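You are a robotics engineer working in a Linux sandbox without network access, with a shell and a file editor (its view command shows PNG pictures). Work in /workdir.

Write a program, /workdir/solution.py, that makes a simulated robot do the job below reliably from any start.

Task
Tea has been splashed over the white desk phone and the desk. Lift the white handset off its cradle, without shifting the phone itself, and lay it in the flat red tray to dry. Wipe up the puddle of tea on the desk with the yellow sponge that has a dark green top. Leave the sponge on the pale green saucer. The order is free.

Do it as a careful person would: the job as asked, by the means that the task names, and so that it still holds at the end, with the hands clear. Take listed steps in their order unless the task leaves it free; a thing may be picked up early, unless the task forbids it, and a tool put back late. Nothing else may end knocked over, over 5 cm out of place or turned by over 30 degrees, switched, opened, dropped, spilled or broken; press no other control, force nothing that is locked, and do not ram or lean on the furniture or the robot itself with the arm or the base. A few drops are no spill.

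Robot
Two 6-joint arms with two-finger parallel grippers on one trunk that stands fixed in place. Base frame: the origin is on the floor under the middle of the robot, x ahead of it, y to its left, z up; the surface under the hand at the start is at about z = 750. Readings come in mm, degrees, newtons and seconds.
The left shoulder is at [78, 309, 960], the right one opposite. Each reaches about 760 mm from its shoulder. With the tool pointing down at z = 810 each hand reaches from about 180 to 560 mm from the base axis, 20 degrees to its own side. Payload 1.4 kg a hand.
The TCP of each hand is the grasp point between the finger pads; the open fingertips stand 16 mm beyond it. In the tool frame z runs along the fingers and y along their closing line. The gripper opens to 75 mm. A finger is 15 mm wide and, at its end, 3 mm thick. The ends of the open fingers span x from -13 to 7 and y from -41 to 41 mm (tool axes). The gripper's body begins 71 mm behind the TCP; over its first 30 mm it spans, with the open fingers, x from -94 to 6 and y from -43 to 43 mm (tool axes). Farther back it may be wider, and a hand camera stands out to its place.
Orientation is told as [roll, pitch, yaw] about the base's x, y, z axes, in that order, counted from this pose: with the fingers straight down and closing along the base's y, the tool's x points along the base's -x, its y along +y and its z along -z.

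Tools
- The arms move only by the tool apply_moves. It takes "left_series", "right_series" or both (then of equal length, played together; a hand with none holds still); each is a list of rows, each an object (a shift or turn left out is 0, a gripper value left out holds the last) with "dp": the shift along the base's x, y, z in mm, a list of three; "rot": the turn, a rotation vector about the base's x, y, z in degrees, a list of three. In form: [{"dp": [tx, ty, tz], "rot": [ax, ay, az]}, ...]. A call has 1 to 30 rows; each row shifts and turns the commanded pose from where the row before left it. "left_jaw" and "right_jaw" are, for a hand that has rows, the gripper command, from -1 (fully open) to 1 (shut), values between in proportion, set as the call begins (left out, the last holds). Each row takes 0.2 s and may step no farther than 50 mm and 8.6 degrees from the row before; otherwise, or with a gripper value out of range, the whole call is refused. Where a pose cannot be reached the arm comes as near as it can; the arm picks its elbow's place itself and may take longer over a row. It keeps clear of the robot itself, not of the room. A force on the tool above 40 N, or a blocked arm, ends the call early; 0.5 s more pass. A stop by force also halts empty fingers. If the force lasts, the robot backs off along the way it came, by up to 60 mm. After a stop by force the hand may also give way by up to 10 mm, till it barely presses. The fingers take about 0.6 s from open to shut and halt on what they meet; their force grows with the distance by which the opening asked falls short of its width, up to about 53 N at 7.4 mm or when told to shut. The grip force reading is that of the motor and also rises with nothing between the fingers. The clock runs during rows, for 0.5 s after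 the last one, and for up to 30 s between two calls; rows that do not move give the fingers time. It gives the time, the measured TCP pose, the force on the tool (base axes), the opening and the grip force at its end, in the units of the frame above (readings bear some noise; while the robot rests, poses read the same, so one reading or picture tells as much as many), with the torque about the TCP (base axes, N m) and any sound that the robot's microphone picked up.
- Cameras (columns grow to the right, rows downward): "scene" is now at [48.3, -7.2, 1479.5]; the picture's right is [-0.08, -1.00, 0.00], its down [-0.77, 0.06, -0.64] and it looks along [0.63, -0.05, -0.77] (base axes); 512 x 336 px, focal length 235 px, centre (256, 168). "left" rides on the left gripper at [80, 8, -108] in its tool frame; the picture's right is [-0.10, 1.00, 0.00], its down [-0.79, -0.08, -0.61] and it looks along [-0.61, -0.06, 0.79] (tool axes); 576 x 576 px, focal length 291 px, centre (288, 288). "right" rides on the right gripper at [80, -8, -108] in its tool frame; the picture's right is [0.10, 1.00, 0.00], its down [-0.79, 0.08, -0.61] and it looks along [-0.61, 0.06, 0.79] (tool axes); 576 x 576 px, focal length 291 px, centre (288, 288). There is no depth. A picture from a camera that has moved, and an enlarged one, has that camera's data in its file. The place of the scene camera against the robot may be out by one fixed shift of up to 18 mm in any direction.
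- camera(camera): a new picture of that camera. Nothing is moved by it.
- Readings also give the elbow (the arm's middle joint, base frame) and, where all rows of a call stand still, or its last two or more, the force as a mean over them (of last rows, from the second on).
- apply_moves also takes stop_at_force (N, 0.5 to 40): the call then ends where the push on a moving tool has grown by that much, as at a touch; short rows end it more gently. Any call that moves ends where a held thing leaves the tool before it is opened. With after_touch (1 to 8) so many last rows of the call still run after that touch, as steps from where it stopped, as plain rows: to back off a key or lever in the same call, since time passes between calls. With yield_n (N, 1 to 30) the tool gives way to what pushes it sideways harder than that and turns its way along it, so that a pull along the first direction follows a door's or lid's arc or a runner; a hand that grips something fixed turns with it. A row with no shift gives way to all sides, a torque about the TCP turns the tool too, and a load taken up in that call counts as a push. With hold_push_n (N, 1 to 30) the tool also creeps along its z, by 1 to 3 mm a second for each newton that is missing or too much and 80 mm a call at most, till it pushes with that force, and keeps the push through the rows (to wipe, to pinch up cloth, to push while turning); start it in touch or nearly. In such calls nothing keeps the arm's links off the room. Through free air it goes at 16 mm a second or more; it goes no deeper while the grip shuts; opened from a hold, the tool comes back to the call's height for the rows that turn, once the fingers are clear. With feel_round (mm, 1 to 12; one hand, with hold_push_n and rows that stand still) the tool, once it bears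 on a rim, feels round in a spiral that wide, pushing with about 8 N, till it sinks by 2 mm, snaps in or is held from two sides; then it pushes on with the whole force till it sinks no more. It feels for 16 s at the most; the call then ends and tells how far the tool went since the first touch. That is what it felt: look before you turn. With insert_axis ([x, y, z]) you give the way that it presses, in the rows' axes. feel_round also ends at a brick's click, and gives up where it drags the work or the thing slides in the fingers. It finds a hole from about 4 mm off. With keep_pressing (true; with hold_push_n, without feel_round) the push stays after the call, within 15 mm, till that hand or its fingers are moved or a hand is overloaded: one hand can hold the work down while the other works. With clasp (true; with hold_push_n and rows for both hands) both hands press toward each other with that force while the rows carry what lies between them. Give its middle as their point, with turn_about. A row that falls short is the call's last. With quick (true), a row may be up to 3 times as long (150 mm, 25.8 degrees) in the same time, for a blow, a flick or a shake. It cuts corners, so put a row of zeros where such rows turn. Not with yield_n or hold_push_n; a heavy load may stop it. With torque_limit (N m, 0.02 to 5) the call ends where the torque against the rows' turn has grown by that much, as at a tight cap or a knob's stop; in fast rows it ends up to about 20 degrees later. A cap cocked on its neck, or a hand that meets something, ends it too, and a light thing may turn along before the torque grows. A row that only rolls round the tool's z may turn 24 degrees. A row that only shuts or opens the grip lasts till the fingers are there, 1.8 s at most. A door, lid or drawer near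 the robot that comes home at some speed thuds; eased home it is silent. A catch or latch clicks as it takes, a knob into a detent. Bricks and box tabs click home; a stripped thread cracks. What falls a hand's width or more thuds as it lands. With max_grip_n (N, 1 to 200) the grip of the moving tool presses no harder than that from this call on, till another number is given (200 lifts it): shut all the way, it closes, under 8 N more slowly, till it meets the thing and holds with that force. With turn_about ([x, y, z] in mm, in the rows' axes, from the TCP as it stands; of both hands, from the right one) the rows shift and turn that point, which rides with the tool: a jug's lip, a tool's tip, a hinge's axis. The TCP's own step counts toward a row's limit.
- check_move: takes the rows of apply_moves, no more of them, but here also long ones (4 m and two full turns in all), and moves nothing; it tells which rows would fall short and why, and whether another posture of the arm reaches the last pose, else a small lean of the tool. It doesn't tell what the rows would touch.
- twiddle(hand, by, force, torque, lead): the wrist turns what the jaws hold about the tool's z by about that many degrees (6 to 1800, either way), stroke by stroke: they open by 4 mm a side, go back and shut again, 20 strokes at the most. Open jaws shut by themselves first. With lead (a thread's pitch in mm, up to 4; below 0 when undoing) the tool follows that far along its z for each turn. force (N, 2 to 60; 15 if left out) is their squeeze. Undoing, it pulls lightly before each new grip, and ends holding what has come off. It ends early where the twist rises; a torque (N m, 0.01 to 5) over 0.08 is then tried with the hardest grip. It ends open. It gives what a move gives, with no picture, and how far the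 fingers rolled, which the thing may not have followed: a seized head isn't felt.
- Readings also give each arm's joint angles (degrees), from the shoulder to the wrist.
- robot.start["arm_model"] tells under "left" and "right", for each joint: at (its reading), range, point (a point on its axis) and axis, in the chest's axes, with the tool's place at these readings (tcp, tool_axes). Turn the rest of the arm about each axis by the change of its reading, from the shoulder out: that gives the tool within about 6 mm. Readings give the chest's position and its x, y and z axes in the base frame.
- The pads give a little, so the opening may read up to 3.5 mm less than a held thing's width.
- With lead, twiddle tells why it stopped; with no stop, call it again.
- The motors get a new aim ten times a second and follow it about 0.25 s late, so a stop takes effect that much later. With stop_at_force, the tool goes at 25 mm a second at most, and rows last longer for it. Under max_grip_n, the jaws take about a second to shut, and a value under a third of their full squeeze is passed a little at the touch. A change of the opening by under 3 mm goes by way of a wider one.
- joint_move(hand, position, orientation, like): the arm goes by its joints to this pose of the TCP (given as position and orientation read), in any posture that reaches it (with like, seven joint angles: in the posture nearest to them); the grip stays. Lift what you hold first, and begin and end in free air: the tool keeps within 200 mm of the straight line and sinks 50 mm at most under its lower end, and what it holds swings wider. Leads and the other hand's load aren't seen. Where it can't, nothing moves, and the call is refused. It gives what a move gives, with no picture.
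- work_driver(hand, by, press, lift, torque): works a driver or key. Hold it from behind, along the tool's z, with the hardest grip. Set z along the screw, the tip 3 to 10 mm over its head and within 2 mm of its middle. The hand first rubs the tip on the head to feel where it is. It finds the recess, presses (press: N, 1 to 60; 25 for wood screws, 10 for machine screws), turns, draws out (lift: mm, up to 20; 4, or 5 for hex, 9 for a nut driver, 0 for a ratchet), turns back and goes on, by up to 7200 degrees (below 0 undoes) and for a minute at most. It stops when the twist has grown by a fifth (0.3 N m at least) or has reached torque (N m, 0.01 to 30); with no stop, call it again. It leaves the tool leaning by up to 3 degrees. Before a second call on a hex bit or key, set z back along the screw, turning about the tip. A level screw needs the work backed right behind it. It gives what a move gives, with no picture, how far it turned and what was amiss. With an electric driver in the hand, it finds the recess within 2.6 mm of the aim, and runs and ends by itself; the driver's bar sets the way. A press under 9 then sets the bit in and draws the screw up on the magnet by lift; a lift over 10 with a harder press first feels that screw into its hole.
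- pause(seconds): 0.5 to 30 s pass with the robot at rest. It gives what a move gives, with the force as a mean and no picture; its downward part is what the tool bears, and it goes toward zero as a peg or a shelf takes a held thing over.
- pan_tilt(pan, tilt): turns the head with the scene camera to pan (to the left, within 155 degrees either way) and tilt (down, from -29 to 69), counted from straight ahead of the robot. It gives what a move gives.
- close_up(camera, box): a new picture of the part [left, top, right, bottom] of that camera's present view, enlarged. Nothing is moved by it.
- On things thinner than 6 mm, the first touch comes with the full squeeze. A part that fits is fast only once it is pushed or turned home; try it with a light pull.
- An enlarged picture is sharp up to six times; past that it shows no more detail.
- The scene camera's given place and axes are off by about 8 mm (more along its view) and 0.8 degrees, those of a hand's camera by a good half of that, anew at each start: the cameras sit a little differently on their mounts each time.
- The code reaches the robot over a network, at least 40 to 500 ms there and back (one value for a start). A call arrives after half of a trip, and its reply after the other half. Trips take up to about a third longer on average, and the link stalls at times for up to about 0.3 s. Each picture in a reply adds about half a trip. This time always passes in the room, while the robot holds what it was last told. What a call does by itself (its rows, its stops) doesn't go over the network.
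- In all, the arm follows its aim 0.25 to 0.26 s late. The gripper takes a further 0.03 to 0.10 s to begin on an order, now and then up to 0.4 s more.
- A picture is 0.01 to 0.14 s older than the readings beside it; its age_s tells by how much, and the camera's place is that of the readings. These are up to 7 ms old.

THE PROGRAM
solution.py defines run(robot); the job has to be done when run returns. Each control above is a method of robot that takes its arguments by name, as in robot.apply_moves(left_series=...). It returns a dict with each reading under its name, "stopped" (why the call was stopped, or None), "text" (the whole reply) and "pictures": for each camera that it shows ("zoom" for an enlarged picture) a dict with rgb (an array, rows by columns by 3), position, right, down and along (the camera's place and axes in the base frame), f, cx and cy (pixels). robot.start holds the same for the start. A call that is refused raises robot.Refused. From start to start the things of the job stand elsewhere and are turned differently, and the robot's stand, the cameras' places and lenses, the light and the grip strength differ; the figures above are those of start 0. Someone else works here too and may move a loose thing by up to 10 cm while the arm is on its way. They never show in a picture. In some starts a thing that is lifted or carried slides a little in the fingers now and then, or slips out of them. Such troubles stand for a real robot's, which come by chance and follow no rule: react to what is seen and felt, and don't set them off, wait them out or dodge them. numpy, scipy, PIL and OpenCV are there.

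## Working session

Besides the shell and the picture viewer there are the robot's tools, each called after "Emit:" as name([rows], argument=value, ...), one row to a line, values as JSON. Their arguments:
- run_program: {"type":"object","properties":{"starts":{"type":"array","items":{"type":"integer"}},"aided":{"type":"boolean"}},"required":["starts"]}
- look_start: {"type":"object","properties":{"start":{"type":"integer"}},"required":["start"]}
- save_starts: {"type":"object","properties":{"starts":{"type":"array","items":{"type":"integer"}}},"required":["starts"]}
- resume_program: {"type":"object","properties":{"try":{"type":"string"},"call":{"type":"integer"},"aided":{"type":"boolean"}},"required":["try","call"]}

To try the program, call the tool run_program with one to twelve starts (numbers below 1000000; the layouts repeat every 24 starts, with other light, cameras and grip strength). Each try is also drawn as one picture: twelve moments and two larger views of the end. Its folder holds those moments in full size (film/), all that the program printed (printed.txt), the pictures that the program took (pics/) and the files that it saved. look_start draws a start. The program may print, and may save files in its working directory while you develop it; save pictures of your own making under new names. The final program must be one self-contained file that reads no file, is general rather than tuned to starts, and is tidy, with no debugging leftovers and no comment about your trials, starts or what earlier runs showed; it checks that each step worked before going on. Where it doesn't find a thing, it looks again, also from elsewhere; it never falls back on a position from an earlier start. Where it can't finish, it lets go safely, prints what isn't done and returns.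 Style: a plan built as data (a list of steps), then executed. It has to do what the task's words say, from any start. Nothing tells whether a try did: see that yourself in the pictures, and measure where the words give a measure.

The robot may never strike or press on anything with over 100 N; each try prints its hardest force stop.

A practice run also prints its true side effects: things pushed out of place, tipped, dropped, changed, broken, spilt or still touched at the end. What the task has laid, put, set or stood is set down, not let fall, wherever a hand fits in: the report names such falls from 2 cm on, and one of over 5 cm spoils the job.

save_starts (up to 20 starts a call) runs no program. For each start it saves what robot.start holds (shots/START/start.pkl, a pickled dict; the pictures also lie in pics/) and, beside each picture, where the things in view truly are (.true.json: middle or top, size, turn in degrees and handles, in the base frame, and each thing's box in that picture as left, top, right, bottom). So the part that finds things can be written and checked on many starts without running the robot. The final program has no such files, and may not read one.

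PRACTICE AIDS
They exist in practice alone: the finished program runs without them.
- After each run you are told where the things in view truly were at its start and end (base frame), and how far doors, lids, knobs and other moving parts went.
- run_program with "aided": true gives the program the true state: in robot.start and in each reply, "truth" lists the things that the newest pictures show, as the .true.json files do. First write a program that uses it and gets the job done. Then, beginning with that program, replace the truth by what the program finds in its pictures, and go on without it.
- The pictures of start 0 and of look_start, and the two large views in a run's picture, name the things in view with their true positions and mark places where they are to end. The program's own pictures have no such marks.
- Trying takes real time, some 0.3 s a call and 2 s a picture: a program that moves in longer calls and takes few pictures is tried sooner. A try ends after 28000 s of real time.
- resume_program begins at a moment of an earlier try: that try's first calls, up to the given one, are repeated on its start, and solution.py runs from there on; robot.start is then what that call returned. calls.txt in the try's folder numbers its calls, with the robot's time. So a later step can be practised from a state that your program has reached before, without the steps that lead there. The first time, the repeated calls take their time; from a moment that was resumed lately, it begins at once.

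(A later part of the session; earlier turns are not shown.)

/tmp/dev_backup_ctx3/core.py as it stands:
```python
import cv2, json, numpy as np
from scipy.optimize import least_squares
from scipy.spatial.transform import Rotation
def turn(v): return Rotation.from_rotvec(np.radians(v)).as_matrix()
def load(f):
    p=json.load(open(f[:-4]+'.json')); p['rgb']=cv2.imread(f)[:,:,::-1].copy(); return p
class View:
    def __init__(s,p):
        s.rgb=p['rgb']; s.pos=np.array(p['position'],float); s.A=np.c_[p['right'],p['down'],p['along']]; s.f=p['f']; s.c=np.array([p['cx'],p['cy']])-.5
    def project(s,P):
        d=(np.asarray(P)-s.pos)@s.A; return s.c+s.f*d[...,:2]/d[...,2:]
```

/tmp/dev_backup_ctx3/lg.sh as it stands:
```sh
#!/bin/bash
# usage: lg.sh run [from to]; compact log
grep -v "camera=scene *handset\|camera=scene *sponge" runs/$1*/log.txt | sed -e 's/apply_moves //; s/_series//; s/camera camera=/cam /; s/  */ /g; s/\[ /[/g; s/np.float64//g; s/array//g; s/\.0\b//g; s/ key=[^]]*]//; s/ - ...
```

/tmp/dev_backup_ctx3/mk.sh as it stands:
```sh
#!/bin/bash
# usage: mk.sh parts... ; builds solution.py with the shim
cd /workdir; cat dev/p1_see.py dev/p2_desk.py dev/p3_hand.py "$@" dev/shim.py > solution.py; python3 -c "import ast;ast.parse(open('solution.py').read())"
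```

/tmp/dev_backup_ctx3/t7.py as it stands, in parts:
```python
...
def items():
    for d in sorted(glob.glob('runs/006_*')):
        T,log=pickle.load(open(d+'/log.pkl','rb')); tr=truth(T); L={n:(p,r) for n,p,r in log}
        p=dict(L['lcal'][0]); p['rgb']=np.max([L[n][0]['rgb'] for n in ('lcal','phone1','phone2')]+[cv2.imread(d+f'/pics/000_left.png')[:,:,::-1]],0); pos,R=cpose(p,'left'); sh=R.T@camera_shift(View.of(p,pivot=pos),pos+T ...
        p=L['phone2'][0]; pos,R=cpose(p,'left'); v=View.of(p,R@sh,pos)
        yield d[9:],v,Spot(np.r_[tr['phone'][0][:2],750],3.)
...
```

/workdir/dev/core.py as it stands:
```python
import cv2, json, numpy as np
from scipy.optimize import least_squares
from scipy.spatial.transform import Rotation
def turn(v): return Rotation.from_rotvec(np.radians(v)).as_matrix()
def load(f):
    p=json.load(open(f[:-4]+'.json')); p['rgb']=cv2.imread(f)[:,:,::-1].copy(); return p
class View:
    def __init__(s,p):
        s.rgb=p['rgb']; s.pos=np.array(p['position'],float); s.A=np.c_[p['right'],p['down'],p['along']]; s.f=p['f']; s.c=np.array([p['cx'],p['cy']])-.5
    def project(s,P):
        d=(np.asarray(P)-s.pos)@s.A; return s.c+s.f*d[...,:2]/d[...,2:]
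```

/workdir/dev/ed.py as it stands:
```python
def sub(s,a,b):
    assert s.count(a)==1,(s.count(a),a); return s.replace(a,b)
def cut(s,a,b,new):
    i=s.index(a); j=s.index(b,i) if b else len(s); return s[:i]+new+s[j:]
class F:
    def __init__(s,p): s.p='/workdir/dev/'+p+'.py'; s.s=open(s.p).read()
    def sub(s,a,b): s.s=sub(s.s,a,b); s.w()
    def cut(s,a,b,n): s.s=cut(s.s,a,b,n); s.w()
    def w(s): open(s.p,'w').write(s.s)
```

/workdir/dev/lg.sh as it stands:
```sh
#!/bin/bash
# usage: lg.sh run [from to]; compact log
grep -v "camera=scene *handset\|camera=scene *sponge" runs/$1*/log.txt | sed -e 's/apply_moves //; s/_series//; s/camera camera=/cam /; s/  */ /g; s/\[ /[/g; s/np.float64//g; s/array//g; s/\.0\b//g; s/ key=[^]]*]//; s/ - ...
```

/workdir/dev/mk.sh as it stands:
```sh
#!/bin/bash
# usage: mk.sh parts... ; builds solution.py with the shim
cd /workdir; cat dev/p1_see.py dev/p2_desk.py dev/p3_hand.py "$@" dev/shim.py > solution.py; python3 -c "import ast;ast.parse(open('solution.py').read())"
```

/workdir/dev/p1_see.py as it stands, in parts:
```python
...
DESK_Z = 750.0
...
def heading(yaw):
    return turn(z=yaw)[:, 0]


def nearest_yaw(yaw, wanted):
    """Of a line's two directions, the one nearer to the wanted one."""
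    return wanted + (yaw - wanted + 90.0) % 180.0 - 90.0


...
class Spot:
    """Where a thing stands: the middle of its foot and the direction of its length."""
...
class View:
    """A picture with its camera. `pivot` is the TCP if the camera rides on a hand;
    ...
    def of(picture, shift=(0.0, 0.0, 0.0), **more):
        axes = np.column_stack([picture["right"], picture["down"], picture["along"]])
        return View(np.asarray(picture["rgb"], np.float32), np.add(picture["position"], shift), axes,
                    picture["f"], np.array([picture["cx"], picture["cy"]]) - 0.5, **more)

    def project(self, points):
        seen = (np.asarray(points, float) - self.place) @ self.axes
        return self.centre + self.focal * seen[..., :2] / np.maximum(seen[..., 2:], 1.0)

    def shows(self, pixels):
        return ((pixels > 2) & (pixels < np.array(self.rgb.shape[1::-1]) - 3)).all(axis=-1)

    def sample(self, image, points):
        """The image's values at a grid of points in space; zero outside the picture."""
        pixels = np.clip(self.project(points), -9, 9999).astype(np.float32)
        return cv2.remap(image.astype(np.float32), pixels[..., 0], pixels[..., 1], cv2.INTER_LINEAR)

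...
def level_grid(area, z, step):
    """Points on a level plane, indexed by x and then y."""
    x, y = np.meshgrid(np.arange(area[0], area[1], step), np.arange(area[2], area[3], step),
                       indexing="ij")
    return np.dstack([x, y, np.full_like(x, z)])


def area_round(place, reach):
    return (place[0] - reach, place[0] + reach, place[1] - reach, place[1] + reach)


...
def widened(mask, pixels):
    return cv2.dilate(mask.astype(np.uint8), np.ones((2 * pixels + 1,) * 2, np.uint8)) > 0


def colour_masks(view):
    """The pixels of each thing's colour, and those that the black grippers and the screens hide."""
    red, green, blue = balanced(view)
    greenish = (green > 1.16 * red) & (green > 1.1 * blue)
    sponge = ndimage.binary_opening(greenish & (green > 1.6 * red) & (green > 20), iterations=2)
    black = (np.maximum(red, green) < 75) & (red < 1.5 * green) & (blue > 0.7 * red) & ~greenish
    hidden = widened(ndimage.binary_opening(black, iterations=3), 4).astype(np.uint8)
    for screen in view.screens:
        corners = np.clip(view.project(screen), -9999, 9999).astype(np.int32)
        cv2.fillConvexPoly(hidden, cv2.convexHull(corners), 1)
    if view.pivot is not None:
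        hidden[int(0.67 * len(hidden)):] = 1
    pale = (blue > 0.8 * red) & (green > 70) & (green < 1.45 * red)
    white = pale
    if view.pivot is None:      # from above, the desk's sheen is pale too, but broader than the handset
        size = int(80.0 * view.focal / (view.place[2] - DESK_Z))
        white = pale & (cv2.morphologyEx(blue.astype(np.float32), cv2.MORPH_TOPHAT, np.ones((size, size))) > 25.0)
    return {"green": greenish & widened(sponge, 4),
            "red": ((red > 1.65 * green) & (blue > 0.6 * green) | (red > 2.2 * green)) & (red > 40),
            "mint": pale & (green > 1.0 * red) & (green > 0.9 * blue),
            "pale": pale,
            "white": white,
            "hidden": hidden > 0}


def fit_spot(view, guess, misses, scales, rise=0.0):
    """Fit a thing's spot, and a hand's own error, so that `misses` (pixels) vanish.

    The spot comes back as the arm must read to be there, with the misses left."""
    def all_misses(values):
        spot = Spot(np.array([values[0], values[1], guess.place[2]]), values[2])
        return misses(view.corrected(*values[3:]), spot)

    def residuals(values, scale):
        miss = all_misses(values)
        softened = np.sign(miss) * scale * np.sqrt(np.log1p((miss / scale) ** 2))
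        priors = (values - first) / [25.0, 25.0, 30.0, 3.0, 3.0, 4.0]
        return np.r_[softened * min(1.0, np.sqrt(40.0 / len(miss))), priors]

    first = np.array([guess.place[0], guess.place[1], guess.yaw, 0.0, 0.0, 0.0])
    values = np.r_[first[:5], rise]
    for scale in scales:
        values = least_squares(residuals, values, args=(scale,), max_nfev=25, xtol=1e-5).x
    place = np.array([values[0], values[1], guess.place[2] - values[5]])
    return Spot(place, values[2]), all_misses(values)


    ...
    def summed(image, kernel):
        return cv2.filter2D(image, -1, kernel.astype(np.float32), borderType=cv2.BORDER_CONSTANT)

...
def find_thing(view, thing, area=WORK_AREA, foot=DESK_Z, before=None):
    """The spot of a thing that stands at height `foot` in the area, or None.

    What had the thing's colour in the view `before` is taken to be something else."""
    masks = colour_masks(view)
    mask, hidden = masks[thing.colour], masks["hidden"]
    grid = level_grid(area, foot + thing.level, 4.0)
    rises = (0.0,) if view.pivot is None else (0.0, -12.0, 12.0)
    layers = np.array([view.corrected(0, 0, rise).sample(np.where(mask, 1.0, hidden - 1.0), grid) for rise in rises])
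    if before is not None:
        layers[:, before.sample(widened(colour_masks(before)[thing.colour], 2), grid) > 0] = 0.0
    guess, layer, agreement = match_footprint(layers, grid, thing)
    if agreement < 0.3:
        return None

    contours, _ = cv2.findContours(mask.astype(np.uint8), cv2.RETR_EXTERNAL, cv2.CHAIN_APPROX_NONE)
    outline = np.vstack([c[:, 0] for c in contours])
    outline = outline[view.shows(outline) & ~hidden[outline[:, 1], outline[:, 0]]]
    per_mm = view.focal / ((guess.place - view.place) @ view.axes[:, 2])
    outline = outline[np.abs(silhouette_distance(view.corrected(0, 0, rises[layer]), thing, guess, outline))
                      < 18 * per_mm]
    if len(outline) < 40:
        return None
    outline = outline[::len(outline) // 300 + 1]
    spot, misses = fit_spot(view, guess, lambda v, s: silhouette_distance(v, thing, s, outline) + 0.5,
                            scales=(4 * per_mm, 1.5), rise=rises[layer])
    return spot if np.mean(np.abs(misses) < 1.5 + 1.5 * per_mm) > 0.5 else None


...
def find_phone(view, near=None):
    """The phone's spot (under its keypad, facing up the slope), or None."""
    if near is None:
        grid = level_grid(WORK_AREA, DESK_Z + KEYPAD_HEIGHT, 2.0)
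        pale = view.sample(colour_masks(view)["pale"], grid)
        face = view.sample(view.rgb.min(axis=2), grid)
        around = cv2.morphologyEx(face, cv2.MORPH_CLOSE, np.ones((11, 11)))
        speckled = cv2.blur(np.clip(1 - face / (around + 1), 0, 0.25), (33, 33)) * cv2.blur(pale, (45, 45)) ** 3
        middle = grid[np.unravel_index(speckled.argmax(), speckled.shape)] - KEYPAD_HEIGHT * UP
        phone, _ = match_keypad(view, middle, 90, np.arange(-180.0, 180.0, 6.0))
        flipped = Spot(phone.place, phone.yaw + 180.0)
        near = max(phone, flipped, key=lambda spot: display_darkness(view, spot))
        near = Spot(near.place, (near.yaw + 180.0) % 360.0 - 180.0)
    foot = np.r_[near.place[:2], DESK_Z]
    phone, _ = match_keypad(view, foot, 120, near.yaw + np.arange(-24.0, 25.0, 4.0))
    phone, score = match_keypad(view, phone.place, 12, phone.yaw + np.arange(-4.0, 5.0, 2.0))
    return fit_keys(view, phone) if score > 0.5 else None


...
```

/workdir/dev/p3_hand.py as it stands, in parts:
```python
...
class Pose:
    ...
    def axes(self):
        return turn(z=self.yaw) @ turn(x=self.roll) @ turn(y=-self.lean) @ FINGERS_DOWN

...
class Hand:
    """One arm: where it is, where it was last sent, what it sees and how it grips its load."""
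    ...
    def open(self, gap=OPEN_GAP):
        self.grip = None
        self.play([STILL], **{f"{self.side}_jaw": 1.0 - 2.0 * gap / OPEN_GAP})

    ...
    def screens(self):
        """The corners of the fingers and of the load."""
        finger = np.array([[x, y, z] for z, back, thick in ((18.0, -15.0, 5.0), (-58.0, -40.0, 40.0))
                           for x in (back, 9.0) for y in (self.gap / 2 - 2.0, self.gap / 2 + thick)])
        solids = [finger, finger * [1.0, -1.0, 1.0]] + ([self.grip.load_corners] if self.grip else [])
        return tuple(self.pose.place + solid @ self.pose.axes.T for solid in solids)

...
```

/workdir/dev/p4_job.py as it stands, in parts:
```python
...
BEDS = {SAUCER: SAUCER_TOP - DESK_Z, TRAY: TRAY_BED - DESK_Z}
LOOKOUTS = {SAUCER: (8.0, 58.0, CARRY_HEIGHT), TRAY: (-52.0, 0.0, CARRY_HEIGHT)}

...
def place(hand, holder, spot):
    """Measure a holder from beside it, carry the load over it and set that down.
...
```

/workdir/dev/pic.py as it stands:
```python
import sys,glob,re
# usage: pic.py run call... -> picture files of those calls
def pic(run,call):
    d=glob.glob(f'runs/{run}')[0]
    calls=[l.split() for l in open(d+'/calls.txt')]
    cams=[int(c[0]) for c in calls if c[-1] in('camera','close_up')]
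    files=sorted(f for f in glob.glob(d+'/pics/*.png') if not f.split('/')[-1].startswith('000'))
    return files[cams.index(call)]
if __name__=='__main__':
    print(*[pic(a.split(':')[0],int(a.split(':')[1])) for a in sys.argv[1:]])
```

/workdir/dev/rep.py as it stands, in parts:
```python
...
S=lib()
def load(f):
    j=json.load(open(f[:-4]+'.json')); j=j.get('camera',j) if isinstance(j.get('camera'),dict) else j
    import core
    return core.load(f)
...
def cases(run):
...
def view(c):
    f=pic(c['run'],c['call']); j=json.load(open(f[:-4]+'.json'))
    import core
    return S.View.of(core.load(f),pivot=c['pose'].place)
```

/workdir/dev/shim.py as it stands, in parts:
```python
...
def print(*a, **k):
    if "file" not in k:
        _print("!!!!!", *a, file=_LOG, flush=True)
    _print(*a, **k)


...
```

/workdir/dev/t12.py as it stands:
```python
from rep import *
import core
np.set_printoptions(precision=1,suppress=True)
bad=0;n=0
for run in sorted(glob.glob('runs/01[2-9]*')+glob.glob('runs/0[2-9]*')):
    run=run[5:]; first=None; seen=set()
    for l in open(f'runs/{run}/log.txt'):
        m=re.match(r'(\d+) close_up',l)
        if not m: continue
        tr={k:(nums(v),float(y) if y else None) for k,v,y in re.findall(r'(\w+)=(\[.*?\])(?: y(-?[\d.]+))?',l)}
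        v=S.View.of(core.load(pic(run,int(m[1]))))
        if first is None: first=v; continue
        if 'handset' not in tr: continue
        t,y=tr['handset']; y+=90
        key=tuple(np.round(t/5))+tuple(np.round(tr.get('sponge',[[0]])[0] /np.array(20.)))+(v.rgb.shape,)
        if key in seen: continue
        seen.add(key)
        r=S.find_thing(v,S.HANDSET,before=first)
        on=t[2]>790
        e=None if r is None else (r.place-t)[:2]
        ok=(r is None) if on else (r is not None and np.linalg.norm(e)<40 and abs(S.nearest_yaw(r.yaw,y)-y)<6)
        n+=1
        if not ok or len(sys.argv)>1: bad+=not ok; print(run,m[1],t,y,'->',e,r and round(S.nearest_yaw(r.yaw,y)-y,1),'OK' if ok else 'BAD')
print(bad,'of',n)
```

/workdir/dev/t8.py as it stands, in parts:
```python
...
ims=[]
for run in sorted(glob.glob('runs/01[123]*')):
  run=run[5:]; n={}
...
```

```bash
cd /workdir && T=1 W=230 bash dev/lg.sh 015_start9 | awk '/^12[0-9] /{p=1} /^21[5-9] /{p=0} p' | grep -v check_move | sed -E 's/ F\[[^]]*\]//; s/ (saucer|sponge)=\[[^]]*\]( y-?[0-9]+ t[0-9]+)?( top[0-9]+)?//g' | cut -c1-190
```

```text
120 right=3r [0 0 0] max_grip_n=30 right_jaw=1 [391.4 8.4 769.5] [-0.8 24.8 -0.1] gap36 f28.1
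121 right=4r [0 0 31] [383.4 0.8 784.1] [-0.9 22.9 -2.1] gap36 f27.9
122 right=3r [0 0 16.4] [383.4 0.6 800.8] [-0.8 22.8 -2.2] gap36 f27.9
127 right=15r [211 -189.9 16.9] [596.8 -185 827.9] [89.7 24 -11.9] gap36 f28.7
128 right=4r [0 0 -22] [597.9 -185 809.3] [89.9 23.9 -11.9] gap36 f28.3
129 cam right handset=[595, -188, 808] y-3 t13 tray=[600, -120, 756] y-90 t0
 find_thing tray (([602.6, -136.5, 748.3]), (91.9))
130 right=3r [4.8 44.5 22.9] [603.3 -143 829.3] [92.2 24.9 -12.3] gap36 f28.2
131 right=4r [0 0 -22] [603.6 -141.9 811.7] [92.2 24.9 -12.3] gap36 f28.1
132 cam right handset=[601, -147, 811] y-1 t14 tray=[600, -120, 756] y-90 t0
 find_thing tray (([592.8, -111.5, 749 ]), (92.3))
133 right=4r [-0.9 1.4 -27.5] [602.8 -140.9 785.7] [91.8 25 -11.9] gap36 f28.2
134 right=1r [0 0 0] right_jaw=-0.8933333333333333 [605.6 -140 785.3] [91.6 25.1 -12.7] gap70.6 f0
135 right=6r [0 0 45] [602.4 -140.5 814.6] [91.7 24.8 -11.6] gap70.6 f0.1
136 right=2r [0 0 15.7] [602.2 -140 829.7] [91.7 24.8 -11.5] gap70.6 f0
137 right=1r [0 0 0] right_jaw=-1 [602.3 -139.5 829.9] [91.9 25 -11.4] gap74.9 f0.1
138 right=23r [-377.5 -283 167.3] [224.8 -417.8 1006.1] [-20 0.2 0 ] gap74.9 f0
140 close_up camera=scene box=[226, 102, 325, 182] handset=[602, -146, 776] y-2 t3
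 find_thing handset (([609.9, -151.7, 754 ]), (89.7))
 find_thing tray (([602.3, -124.1, 750 ]), (90.1))
142 close_up camera=scene box=[111, 104, 428, 263] handset=[602, -146, 776] y-2 t3
 find_phone (([545.5, 123.2, 750 ]), (4.5))
 find_thing sponge (([315.3, -376.4, 750 ]), (142.7))
 find_thing saucer None
 find_thing tray None
 find_thing handset (([614.4, -152.7, 750 ]), (90.7))
143 pan_tilt pan=-22 tilt=52
145 close_up camera=scene box=[68, 116, 384, 336] handset=[602, -146, 776] y-2 t3
 find_phone (([543.5, 122 , 750 ]), (4.5))
 find_thing saucer None
 find_thing tray None
146 pan_tilt pan=12 tilt=52
148 close_up camera=scene box=[145, 129, 494, 330] handset=[602, -146, 776] y-2 t3
 find_phone (([548.3, 124.1, 750 ]), (4.4))
 find_thing saucer None
 find_thing tray None
157 right=22r [350.6 256.5 -114.3] [576.1 -164.8 896.7] [90.1 25.4 -12.8] gap74.9 f0
158 right=4r [0 0 -22] [578 -165.6 880.3] [90.1 25.4 -13 ] gap74.9 f0
159 cam right handset=[602, -146, 776] y-2 t3 tray=[600, -120, 756] y-90 t0
 find_thing handset (([599.2, -120.9, 752.6]), (90.2))
161 right=2r [-17.6 30.8 20.1] [559.1 -132 885.4] [91 25.3 -11.2] gap74.9 f0
162 right=4r [0 0 -22] [559.7 -131.8 872.3] [91 25.5 -11.7] gap74.9 f0
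163 cam right handset=[602, -146, 776] y-2 t3 tray=[600, -120, 756] y-90 t0
 find_thing handset (([601.9, -132.6, 747.4]), (91.1))
168 right=2r [42.2 -4.8 -29 ] [601.8 -135.3 846.5] [90.9 25.1 -12.1] gap74.9 f0
169 right=4r [0 0 -22] [604.5 -134.8 828.4] [90.9 25.2 -12.5] gap74.9 f0
170 cam right handset=[602, -146, 776] y-2 t3 tray=[600, -120, 756] y-90 t0
 find_thing handset (([604.7, -136.2, 754.5]), (90.2))
172 right=1r [0.2 -5.4 21.9] [597.3 -139.7 831.8] [90.7 24.4 -10.3] gap74.9 f0
173 right=4r [0 0 -22] [605.6 -138.8 829.4] [90.5 24.9 -12.2] gap74.9 f0.1
174 cam right handset=[602, -146, 776] y-2 t3 tray=[600, -120, 756] y-90 t0
 find_thing handset (([604.3, -130.2, 753.1]), (90.2))
175 right=6r [-1.3 4.6 -40.5] [604 -136.1 788 ] [90.3 25 -11.9] gap74.9 f0.1
176 right=3r [0 0 0] max_grip_n=30 right_jaw=1 [602.7 -137.3 783.4] [90 24.7 -11.5] gap38.1 f28.3
177 right=4r [0 0 31] [592.2 -140.4 790.3] [90 24 -8.5] gap38.1 f28.1
178 right=4r [0 0 24.1] [593.9 -140.2 814 ] [90 24 -8.6] gap38.1 f28.4
183 right=3r [0.1 -58.3 -7.9] [597.3 -198.4 811.8] [91.4 23.7 -9 ] gap38.1 f27.8
184 right=4r [0 0 -22] [596.5 -198 797.2] [91.5 23.9 -9.6] gap38.1 f28.1
185 cam right handset=[593, -205, 789] y0 t4 tray=[600, -120, 756] y-90 t0
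 find_thing tray (([602.4, -152.6, 748.8]), (91.9))
187 right=3r [7.8 -10.6 39.4] [601.1 -208.3 827.6] [92 24.9 -10.9] gap38.1 f27.3
188 right=4r [0 0 -22] [604.8 -207.6 819.3] [92 25 -12.2] gap38.1 f27.4
189 cam right handset=[602, -214, 812] y1 t3 tray=[600, -120, 756] y-90 t0
 find_thing tray (([603.4, -156.7, 750 ]), (91.8))
190 right=3r [-1.3 46.9 14.6] [604.2 -161.1 835.6] [92.2 25.7 -12.6] gap38.1 f28.6
191 right=4r [0 0 -22] [605.4 -160.4 816.7] [92.1 25.8 -12.6] gap38.1 f27.8
192 cam right handset=[603, -169, 810] y1 t2 tray=[600, -120, 756] y-90 t0
 find_thing tray (([599.7, -114.9, 748.8]), (91.7))
197 right=2r [-4 -10.5 19.9] [595.9 -168.2 817 ] [91.7 24.9 -10.5] gap38.1 f27.9
198 right=4r [0 0 -22] [597.9 -167.7 806.8] [91.7 25.1 -11.4] gap38.1 f28.3
199 cam right handset=[595, -174, 799] y1 t2 tray=[600, -120, 756] y-90 t0
 find_thing tray (([601.2, -116.7, 748.4]), (91.7))
200 right=3r [3.4 47 25.5] [603.1 -123.9 835.6] [91.4 24.8 -12.6] gap38.1 f27.8
201 right=4r [0 0 -22] [604.7 -122.6 817.6] [91.4 24.9 -12.7] gap38.1 f27.7
202 cam right handset=[602, -131, 810] y0 t3 tray=[600, -120, 756] y-90 t0
 find_thing tray (([603.3, -103.5, 748.5]), (91.9))
203 right=5r [-3.4 1.9 -33.3] [600.8 -123.2 783.1] [91.7 24.5 -11.7] gap37.7 f27.7
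204 right=1r [0 0 -5] [603.8 -121.9 783.3] [91.7 24.7 -12.6] gap37.7 f27.2
205 right=1r [0 0 0] right_jaw=-0.9386666666666668 [604.9 -121.8 782.6] [91.5 25 -12.7] gap72.6 f0
206 right=6r [0 0 45] [600.4 -123.1 809.1] [91.7 24.6 -11.5] gap72.6 f0.1
207 right=3r [0 0 18.5] [599.6 -122.9 829.1] [91.7 24.6 -11.4] gap72.6 f0.1
208 right=1r [0 0 0] right_jaw=-1 [599.8 -123.1 829.2] [91.7 24.6 -11.4] gap72.6 f0.2
209 right=22r [-376.7 -298.2 168 ] [226 -420 1007.1] [-19.9 0.3 -0.1] gap72.6 f0
210 pan_tilt pan=-6 tilt=58
212 close_up camera=scene box=[222, 102, 320, 183] handset=[603, -131, 772] y1 t0
 find_thing handset (([605.6, -135.4, 754 ]), (91.1))
 find_thing tray (([602.4, -124.2, 750 ]), (90.1))
===== result True
===== find the phone and the puddle
===== result True
===== wipe up the tea
214 close_up camera=scene box=[182, 144, 282, 236] handset=[603, -131, 772] y1 t0
 tea_left []
===== result True
===== leave the sponge on the saucer
```

```bash
cd /workdir && cat > dev/fk.py <<'EOF'
"""finds.pkl access"""
from rep import *
import pickle
np.set_printoptions(precision=1,suppress=True,linewidth=200)
TH={t.name:t for t in (S.SPONGE,S.SAUCER,S.TRAY,S.HANDSET)}
TN={'sponge':'sponge','saucer':'saucer','tray':'void card tray','handset':'cordless phone handset'}
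def un(x):
    if isinstance(x,tuple) and x and isinstance(x[0],str):
        if x[0]=='View': return S.View(cv2.imdecode(np.frombuffer(x[1],np.uint8),1).astype(np.float32),*x[2:])
        if x[0]=='Spot': return S.Spot(x[1],x[2])
        if x[0]=='Thing': return TH[x[1]]
    return x
def finds(run,fn=None,thing=None,hand=None):
    with open(f'runs/{run}/finds.pkl','rb') as f:
        while True:
            try: d=pickle.load(f)
            except EOFError: return
            if fn and d['fn']!=fn: continue
            if thing and d['a'][1]!=('Thing',thing): continue
            if hand is not None and (d['a'][0][6] is not None)!=hand: continue
            d['a']=[un(x) for x in d['a']]; d['k']={k:un(x) for k,x in d['k'].items()}; d['r']=un(d['r']); d['run']=run
            yield d
def runs(): return [r.split('/')[1] for r in sorted(glob.glob('runs/*/finds.pkl'))]
def overlay(v,thing,spots=()):
    m=S.colour_masks(v); mask,hidden=m[thing.colour],m['hidden']
    im=v.rgb.copy(); e=mask&~cv2.erode(mask.astype(np.uint8),np.ones((3,3))).astype(bool); im[e]=[0,255,0]; im[hidden]=im[hidden]*.6+[0,0,70]
    return np.ascontiguousarray(np.clip(im,0,255).astype(np.uint8)[:,:,::-1])
EOF
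cat > dev/t13.py <<'EOF'
from fk import *
ims=[overlay(d['a'][0],S.TRAY)[:400] for d in finds('015_start9','find_thing','tray',True) if d['n'] in(129,132,185,189,192,202)]
cv2.imwrite('dev/a.png',np.vstack([np.hstack(ims[:3]),np.hstack(ims[3:])]))
EOF
python3 dev/t13.py
```

```text
(no output)
```

View /workdir/dev/a.png

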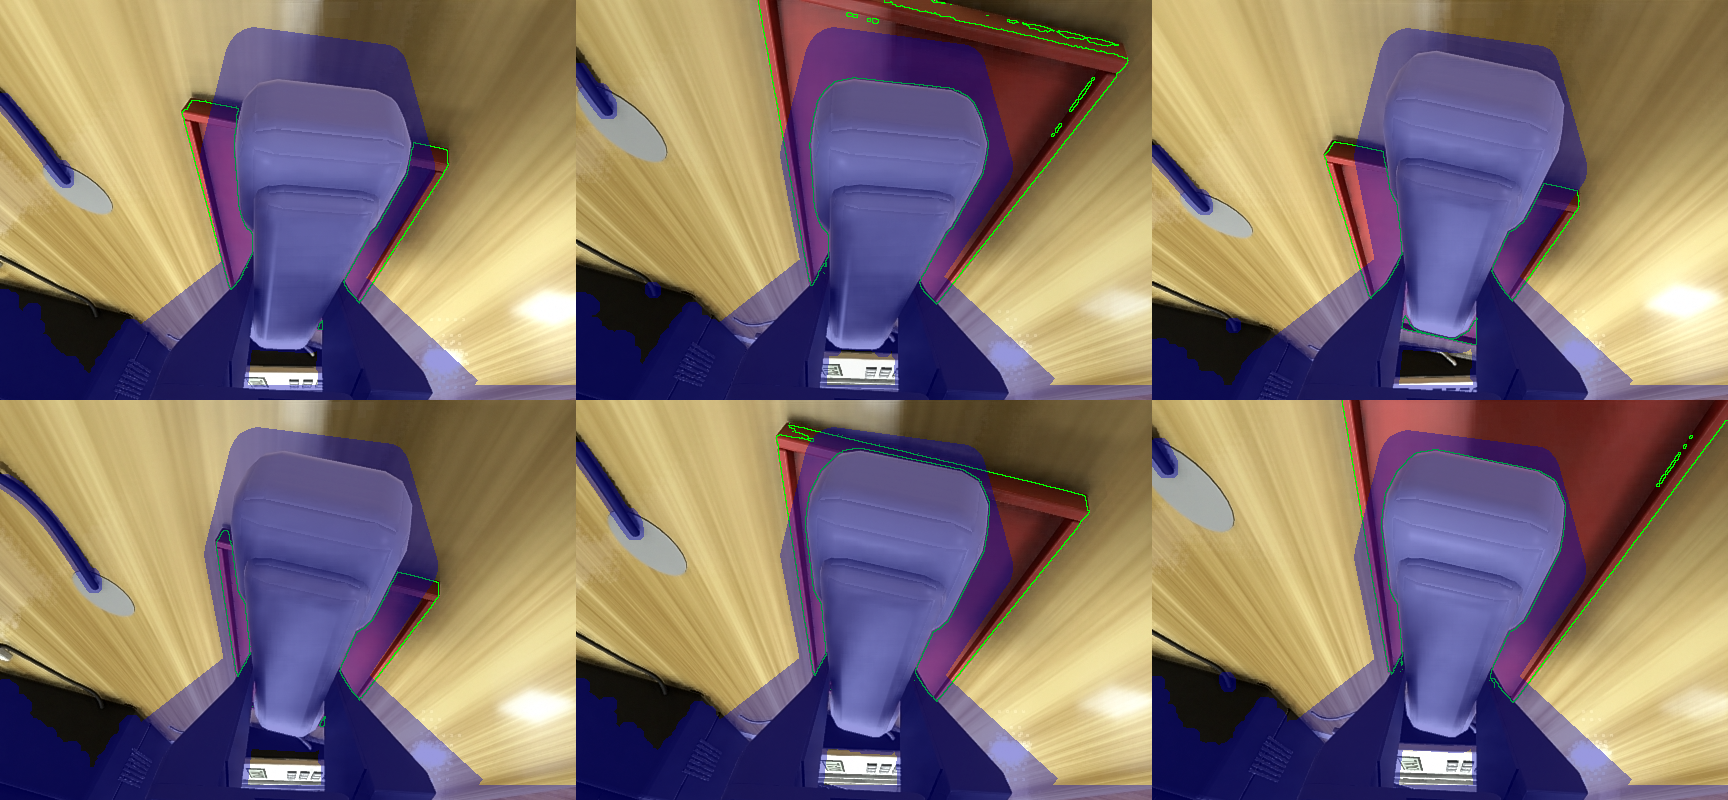

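```bash
cd /workdir && cat > dev/e1.py <<'EOF'
from ed import F
p=F('p1_see')
p.sub('''    pale = (blue > 0.8 * red) & (green > 70) & (green < 1.45 * red)
    white = pale
    if view.pivot is None:      # from above, the desk's sheen is pale too, but broader than the handset
        size = int(80.0 * view.focal / (view.place[2] - DESK_Z))
        white = pale & (cv2.morphologyEx(blue.astype(np.float32), cv2.MORPH_TOPHAT, np.ones((size, size))) > 25.0)
''','''    white = (blue > 0.8 * red) & (green > 70) & (green < 1.45 * red)
''')
p.sub('''            "mint": pale & (green > 1.0 * red) & (green > 0.9 * blue),
            "pale": pale,
''','''            "mint": white & (green > 1.0 * red) & (green > 0.9 * blue),
''')
p.sub('''        pale = view.sample(colour_masks(view)["pale"], grid)''','''        white = view.sample(colour_masks(view)["white"], grid)''')
p.sub('cv2.blur(pale, (45, 45)) ** 3','cv2.blur(white, (45, 45)) ** 3')
p.sub('''def fit_spot(''','''def brightened(view, before):
    """The pixels in which the desk shows brighter than it did in an earlier view."""
    corners = level_grid((300.0, 601.0, -150.0, 151.0), DESK_Z, 300.0).reshape(-1, 3)
    warp = cv2.getPerspectiveTransform(*[np.float32(seen.project(corners)) for seen in (before, view)])
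    earlier = cv2.warpPerspective(cv2.dilate(before.rgb[..., 2], np.ones((5, 5))), warp, view.rgb.shape[1::-1])
    return cv2.GaussianBlur(view.rgb[..., 2] - earlier, (0, 0), 1.0) > 8.0


def fit_spot(''')
p.sub('''    What had the thing's colour in the view `before` is taken to be something else."""
    masks = colour_masks(view)
    mask, hidden = masks[thing.colour], masks["hidden"]
''','''    What was just as bright in the view `before`, like the phone or a lamp's sheen, does not count."""
    masks = colour_masks(view)
    mask, hidden = masks[thing.colour], masks["hidden"]
    if before is not None:
        unchanged = mask & ~brightened(view, before)
        mask, hidden = mask & ~unchanged, hidden | unchanged
''')
p.sub('''    if before is not None:
        layers[:, before.sample(widened(colour_masks(before)[thing.colour], 2), grid) > 0] = 0.0
''','')
EOF
python3 dev/e1.py && python3 dev/t12.py
```

```text
013_start2 338 [359. 135. 782.] 8.0 -> None None BAD
013_start5 246 [286.  17. 768.] -6.0 -> None None BAD
2 of 78
```

```bash
cd /workdir && cat > dev/t10.py <<'EOF'
from rep import *
import core
ims=[]
for run,c in (('013_start5',246),('013_start2',338),('015_start5',133)):
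    v=S.View.of(core.load(pic(run,c))); b=S.View.of(core.load(pic(run,5)))
    m=S.colour_masks(v); im=v.rgb.copy(); br=S.brightened(v,b); w=m['white']
    im[w&br]=im[w&br]*.4+[0,150,0]; im[w&~br]=im[w&~br]*.5+[0,0,100]
    im=np.clip(im,0,255).astype(np.uint8)[:,:,::-1]
    print(im.shape); h,w=im.shape[:2]
    ims.append(cv2.resize(im[h//4:,w//6:w*2//3],(520,400)))
cv2.imwrite('dev/a.png',np.hstack(ims))
EOF
python3 dev/t10.py
```

```text
(336, 512, 3)
(336, 512, 3)
(336, 512, 3)
```

View /workdir/dev/a.png

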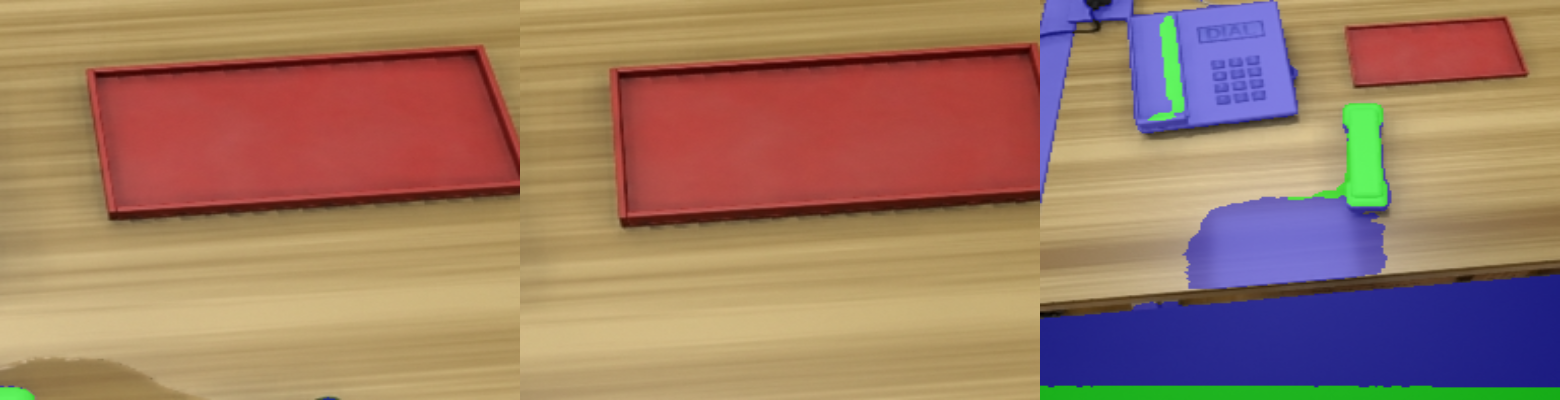

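```bash
cd /workdir && python3 - <<'EOF'
import re
s=open('dev/t12.py').read()
s=s.replace("+(v.rgb.shape,)","+(round(v.focal/40),)").replace("        key=tuple","        if not v.shows(v.project(t[None]+[[90,0,0],[-90,0,0]])).all(): continue\n        key=tuple")
open('dev/t12.py','w').write(s)
EOF
python3 dev/t12.py v | grep "BAD\|013_start5\|013_start2\| of "
```

```text
013_start2 12 [569. 275. 811.] 3.0 -> None None OK
013_start2 86 [569. 275. 811.] 3.0 -> None None OK
013_start2 286 [361. 155. 768.] 6.0 -> [14.8  7. ] -0.6 OK
013_start2 340 [359. 135. 782.] 8.0 -> [23.4  8.4] -0.0 OK
013_start2 385 [382.  53. 768.] 4.0 -> [17.6  3.5] -0.7 OK
013_start2 425 [380.  49. 768.] 4.0 -> [17.8  3.8] 0.0 OK
013_start5 12 [519. 175. 811.] 3.0 -> None None OK
013_start5 205 [314. 100. 768.] 0.0 -> [-2.3  5.5] 0.0 OK
013_start5 248 [286.  17. 768.] -6.0 -> [-13.3   0.4] 3.7 OK
0 of 74
```

```bash
cd /workdir && cat > dev/t14.py <<'EOF'
# placement error of hand finds with a load: (estimate - load by reading) - (true holder - true load)
from fk import *
import types,multiprocessing as mp
cv2.setNumThreads(1)
def allcases():
    for run in runs():
        for name,load in(('tray','handset'),('saucer','sponge')):
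            for d in finds(run,'find_thing',name,True):
                yield (run,d['n'],name,d['a'][0],d['a'][2],np.array(d['truth'][TN[name]]['centre'],float),np.array(d['truth'][TN[load]]['centre'],float))
    if 'old' in sys.argv:
      for run in sorted(glob.glob('runs/01[123]*')):
        run=run[5:]; n={}
        for c in cases(run):
            if c['thing'] not in('saucer','tray'): continue
            n[c['thing']]=n.get(c['thing'],0)+1
            load='sponge' if c['thing']=='saucer' else 'handset'
            if n[c['thing']]>3 or load not in c['truth']: continue
            grip=S.SPONGE_GRIP if load=='sponge' else S.HANDSET_GRIP
            v=S.replace(view(c),screens=S.Hand.screens(types.SimpleNamespace(gap=c['gap'],grip=grip,pose=c['pose'])))
            tr=c['truth'][c['thing']][0]
            yield (run,c['call'],c['thing'],v,S.area_round(tr,200),tr,c['truth'][load][0])
def one(c):
    run,n,name,v,area,tr,ld=c
    r=S.find_thing(v,TH[name],area)
    h=v.axes[:,2].copy(); h[2]=0; h/=np.linalg.norm(h)
    if name=='tray' and r: h=S.heading(S.nearest_yaw(r.yaw,np.degrees(np.arctan2(h[1],h[0]))))
    R=np.array([h[:2],[-h[1],h[0]]])
    e=None if r is None else R@((r.place-v.pivot-4*h)-(tr-ld))[:2]
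    return run,n,name,R@(ld-tr)[:2],e,r and round(r.place[2]-750,1)
if __name__=='__main__':
    with mp.Pool(6) as p: res=p.map(one,list(allcases()))
    for name in('tray','saucer'):
        rr=[r for r in res if r[2]==name]; E=np.array([r[4] for r in rr if r[4] is not None])
        print(name,len(rr),'none',len(rr)-len(E),'mean',E.mean(0),'sd',E.std(0))
        for r in rr:
            if 'v' in sys.argv and name in sys.argv or r[4] is None or np.abs(r[4]).max()>12: print('  ',*r)
EOF
nproc; time python3 dev/t14.py v tray old
```

```text
2
tray 39 none 0 mean [-4.4  0.3] sd [13.3  3.6]
   015_start12 131 tray [-57.2   2.6] [-5.5 -3.5] 0.7
   015_start12 134 tray [-8.8 -4.4] [-4.9 -0.3] 0.8
   015_start16 138 tray [-63.1  11.4] [-7.3 -1.7] -1.1
   015_start16 141 tray [-10.   -4.1] [13.6  0.5] -1.5
   015_start2 132 tray [-60.    5.2] [-9.5 -0.1] 7.0
   015_start2 135 tray [-15.   -0.9] [-1.4 -4.8] 8.0
   015_start5 159 tray [-66.5  16.2] [-9.1  4.1] -1.1
   015_start5 162 tray [-12.9   3.4] [-5.9  4. ] -3.0
   015_start9 129 tray [-67.8   7.2] [-23.5   1. ] -1.7
   015_start9 132 tray [-27.    0.1] [-0.2  9.6] -1.0
   015_start9 185 tray [-84.7   9.9] [-43.6   2.4] -1.2
   015_start9 189 tray [-94.    0.9] [-47.1   0.8] 0.0
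   015_start9 192 tray [-49.1  -1.5] [-7.4  2.8] -1.2
   015_start9 199 tray [-53.8   6.6] [-6.9  1.8] -1.6
   015_start9 202 tray [-11.1  -1.6] [ 4.  -0.8] -1.5
   011_start0 120 tray [-2.7  9.1] [ 8.6 -5.3] 8.1
   011_start0 123 tray [-3.1 -3.9] [12.7 -8. ] 7.9
   012_start1 160 tray [-8.   0.5] [3.5 2.2] -2.7
   012_start1 163 tray [-13.    0.8] [-3.8  2.2] -2.6
   012_start1 216 tray [-13.8   3.8] [-6.8 -0.1] -3.0
   012_start2 224 tray [-11.   8.] [ 1.4 -1.2] 15.8
   012_start2 227 tray [-6.  -3.9] [10.1 -3.4] 15.2
   012_start3 126 tray [5. 9.] [14.2 -0.4] 8.5
   012_start3 129 tray [-2. -3.] [14.3 -2.7] 7.7
   012_start3 173 tray [ 3. 10.] [12.8  0. ] 9.1
   012_start4 121 tray [-9.3 11.8] [2.  5.6] -8.6
   012_start4 124 tray [-14.1   4.6] [0.6 7.6] -8.2
   012_start4 127 tray [-9.   1.8] [7.5 8.4] -8.0
   013_start2 322 tray [-68.   2.] [-17.1  -2.4] 14.1
   013_start2 367 tray [-60.    3.1] [-6. -2.] 14.1
   013_start2 406 tray [-58.    7.1] [-5.7  0.7] 14.4
   013_start3 129 tray [-46.    5.9] [-5.2  3.9] 7.3
   013_start3 132 tray [-8.  0.] [ 5.3 -1.9] 7.6
   013_start7 120 tray [-66.   -2.3] [-19.5  -4.9] -4.2
   013_start7 163 tray [-66.3   2.7] [-18.2  -1.6] -4.7
   013_start7 223 tray [-60.3   3.3] [-1.6  0.6] -5.2
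   013_start8 147 tray [-59.    0.7] [-10.5  -0.8] 2.4
   013_start8 207 tray [-60.    0.7] [-8.2 -0.4] 2.7
   013_start8 255 tray [-57.    1.8] [-7.  -0.8] 2.5
saucer 31 none 3 mean [ 1.9 -0.2] sd [4.  2.8]
   012_start2 118 saucer [-7.6  5.6] None None
   013_start6 54 saucer [1.2 0.8] None None
   013_start7 54 saucer [-1.   0.1] None None
real	0m33.490s
user	0m53.446s
sys	0m7.211s
```

```bash
cd /workdir && cat > dev/e2.py <<'EOF'
from ed import F
p=F('p1_see')
p.sub('''    Gives the spot, the layer, and how well what shows there agrees."""''','''    Evidence against a spot weighs thrice. Gives the spot, the layer, and how well what shows there agrees."""''')
p.sub('''        scores = np.array([summed(evidence, sum(kernels)) for evidence in layers])
''','''        scores = np.array([2.0 * summed(evidence, sum(kernels)) - summed(np.abs(evidence), np.abs(sum(kernels)))
                           for evidence in layers])
''')
EOF
python3 dev/e2.py; time python3 dev/t14.py v tray old
```

```text
tray 39 none 0 mean [-1.9  0.5] sd [10.4  3.6]
   015_start12 131 tray [-57.2   2.5] [-5.4 -3.5] 0.5
   015_start12 134 tray [-8.8 -4.4] [-4.9 -0.3] 0.8
   015_start16 138 tray [-63.1  11.4] [-7.3 -1.7] -1.1
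   015_start16 141 tray [-10.   -4.1] [13.6  0.5] -1.5
   015_start2 132 tray [-60.    5.3] [-9.   0.7] 6.7
   015_start2 135 tray [-15.   -0.9] [-1.3 -4.7] 8.0
   015_start5 159 tray [-66.5  16.2] [-9.1  4.1] -1.1
   015_start5 162 tray [-12.9   3.4] [-5.9  4. ] -3.0
   015_start9 129 tray [-67.8   7.1] [-2.8  2.7] -2.0
   015_start9 132 tray [-27.    0.1] [-0.2  9.6] -1.0
   015_start9 185 tray [-84.7   9.8] [-6.8  4.1] -1.4
   015_start9 189 tray [-94.    0.9] [-43.1   0.8] 0.0
   015_start9 192 tray [-49.1  -1.5] [-7.4  2.8] -1.2
   015_start9 199 tray [-53.8   6.6] [-6.9  1.8] -1.6
   015_start9 202 tray [-11.1  -1.6] [ 4.  -0.8] -1.5
   011_start0 120 tray [-2.7  9.1] [10.7 -5.3] 8.1
   011_start0 123 tray [-3.1 -3.9] [12.7 -8. ] 7.9
   012_start1 160 tray [-8.   0.5] [-0.5  2.2] -2.7
   012_start1 163 tray [-13.    0.8] [0.2 2.2] -2.6
   012_start1 216 tray [-13.8   3.8] [-6.8 -0.1] -3.0
   012_start2 224 tray [-11.   8.] [ 1.4 -1.2] 15.8
   012_start2 227 tray [-6.  -3.9] [14.1 -3.3] 15.2
   012_start3 126 tray [5. 9.] [14.2 -0.4] 8.5
   012_start3 129 tray [-2. -3.] [14.3 -2.7] 7.7
   012_start3 173 tray [ 3. 10.] [12.8  0. ] 9.1
   012_start4 121 tray [-9.3 11.8] [4.  5.4] -8.6
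   012_start4 124 tray [-14.1   4.6] [0.6 7.6] -8.2
   012_start4 127 tray [-9.   1.8] [7.5 8.4] -8.0
   013_start2 322 tray [-68.   2.] [-17.   -2.3] 14.1
   013_start2 367 tray [-60.    3.1] [-6.1 -2.2] 14.1
   013_start2 406 tray [-58.    7.1] [-5.7  0.6] 14.4
   013_start3 129 tray [-46.    5.9] [-5.2  3.9] 7.3
   013_start3 132 tray [-8.  0.] [ 5.3 -1.9] 7.6
   013_start7 120 tray [-66.  -2.] [-4.8 -3.5] -4.8
   013_start7 163 tray [-66.3   2.5] [-4.5  0.6] -4.7
   013_start7 223 tray [-60.3   3.3] [-1.7  0.5] -5.1
   013_start8 147 tray [-59.    0.7] [-10.5  -0.8] 2.4
   013_start8 207 tray [-60.    0.7] [-8.2 -0.4] 2.7
   013_start8 255 tray [-57.    1.8] [-7.  -0.8] 2.5
saucer 31 none 3 mean [ 1.9 -0.2] sd [4.  2.8]
   012_start2 118 saucer [-7.6  5.6] None None
   013_start6 54 saucer [1.2 0.8] None None
   013_start7 54 saucer [-1.   0.1] None None
real	0m57.311s
user	1m32.871s
sys	0m5.945s
```

```bash
cd /workdir && sed -i 's/TRAY: (-52.0, 0.0, CARRY_HEIGHT)/TRAY: (-44.0, 0.0, CARRY_HEIGHT)/' dev/p4_job.py && bash dev/mk.sh dev/p4_job.py && python3 dev/t12.py
```

```text
0 of 74
```

Emit:
run_program(starts=[1,10,11,13,14,17,18,19], aided=true)

```text
start 1: the simulator could not run this start; take another

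start 10: the simulator could not run this start; take another

start 11: the simulator could not run this start; take another

start 13: the simulator could not run this start; take another

start 14: the simulator could not run this start; take another

start 17: the simulator could not run this start; take another

start 18: the simulator could not run this start; take another

start 19: the simulator could not run this start; take another
```

```bash
cd /workdir && ls runs | tail -10; df -h /workdir /tmp | cat; free -m; python3 -c "
import solution; print('imports ok')"; ls
```

```text
015_start5
015_start9
016_start1
016_start10
016_start11
016_start13
016_start14
016_start17
016_start18
016_start19
Filesystem      Size  Used Avail Use% Mounted on
/dev/vda        252G  2.3G   79G   3% /
/dev/vda        252G  2.3G   79G   3% /
               total        used        free      shared  buff/cache   available
Mem:            3987         329        3618          13         259        3657
Swap:              0           0           0
imports ok
dev
log.txt
pics
runs
shots
solution.py
start0
```

Emit:
run_program(starts=[10], aided=true)

```text
start 10: the program ran to its end; ended at 387 s after 249 calls; force stops 0; side effects: none; picture: runs/017_start10/film.png
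truly, at the start (base frame, mm): cordless phone handset middle [569.0, 225.0, 811.0], turned -87.0 degrees; void card tray bed top [600.0, -120.0, 754.0], turned -90.0 degrees; sponge middle [396.0, -100.0, 766.0]; saucer middle [454.0, -325.0, 756.0], turned -49.0 degrees; white printer scanner lid middle [570.0, 558.0, 921.0], turned to -0.0 degrees (shut 0.0, open 80.0); white printer middle [568.0, 578.0, 841.0], turned -178.0 degrees; void card tray middle [600.0, -120.0, 756.0], turned -90.0 degrees; desk phone hash key middle [518.0, 105.0, 784.0], slid to -0.0 (shut 0.0, open 2.0); desk phone nine key middle [537.0, 106.0, 788.0], slid to -0.0 (shut 0.0, open 2.0); desk phone zero key middle [517.0, 126.0, 783.0], slid to -0.0 (shut 0.0, open 2.0); desk phone six key middle [556.0, 107.0, 792.0], slid to -0.0 (shut 0.0, open 2.0); desk phone eight key middle [536.0, 127.0, 788.0], slid to -0.0 (shut 0.0, open 2.0); desk phone star key middle [516.0, 147.0, 783.0], slid to -0.0 (shut 0.0, open 2.0); desk phone three key middle [575.0, 109.0, 797.0], slid to -0.0 (shut 0.0, open 2.0); desk phone five key middle [555.0, 128.0, 792.0], slid to -0.0 (shut 0.0, open 2.0); desk phone seven key middle [535.0, 148.0, 787.0], slid to -0.0 (shut 0.0, open 2.0)
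truly, at the end (base frame, mm): cordless phone handset middle [599.0, -131.0, 772.0], turned -1.0 degrees; void card tray bed top [600.0, -120.0, 754.0], turned -90.0 degrees; sponge middle [459.0, -326.0, 778.0]; saucer middle [454.0, -325.0, 756.0], turned -49.0 degrees; white printer scanner lid middle [570.0, 558.0, 921.0], turned to -0.0 degrees (shut 0.0, open 80.0); white printer middle [568.0, 578.0, 841.0], turned -178.0 degrees
truly, parts that move: white printer scanner lid turns from 0 (shut) to 80 (open) degrees: -0 at the start, -0 to -0 on the way, -0 at the end; desk phone hash key slides from 0 (shut) to 2 (open) mm: -0 at the start, -0 to -0 on the way, -0 at the end; desk phone nine key slides from 0 (shut) to 2 (open) mm: -0 at the start, -0 to -0 on the way, -0 at the end; desk phone zero key slides from 0 (shut) to 2 (open) mm: -0 at the start, -0 to -0 on the way, -0 at the end; desk phone six key slides from 0 (shut) to 2 (open) mm: -0 at the start, -0 to -0 on the way, -0 at the end; desk phone eight key slides from 0 (shut) to 2 (open) mm: -0 at the start, -0 to -0 on the way, -0 at the end; desk phone star key slides from 0 (shut) to 2 (open) mm: -0 at the start, -0 to -0 on the way, -0 at the end; desk phone three key slides from 0 (shut) to 2 (open) mm: -0 at the start, -0 to -0 on the way, -0 at the end
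Trouble: the right hand does not hold the handset
Trouble: the right hand does not come to rest in line
```

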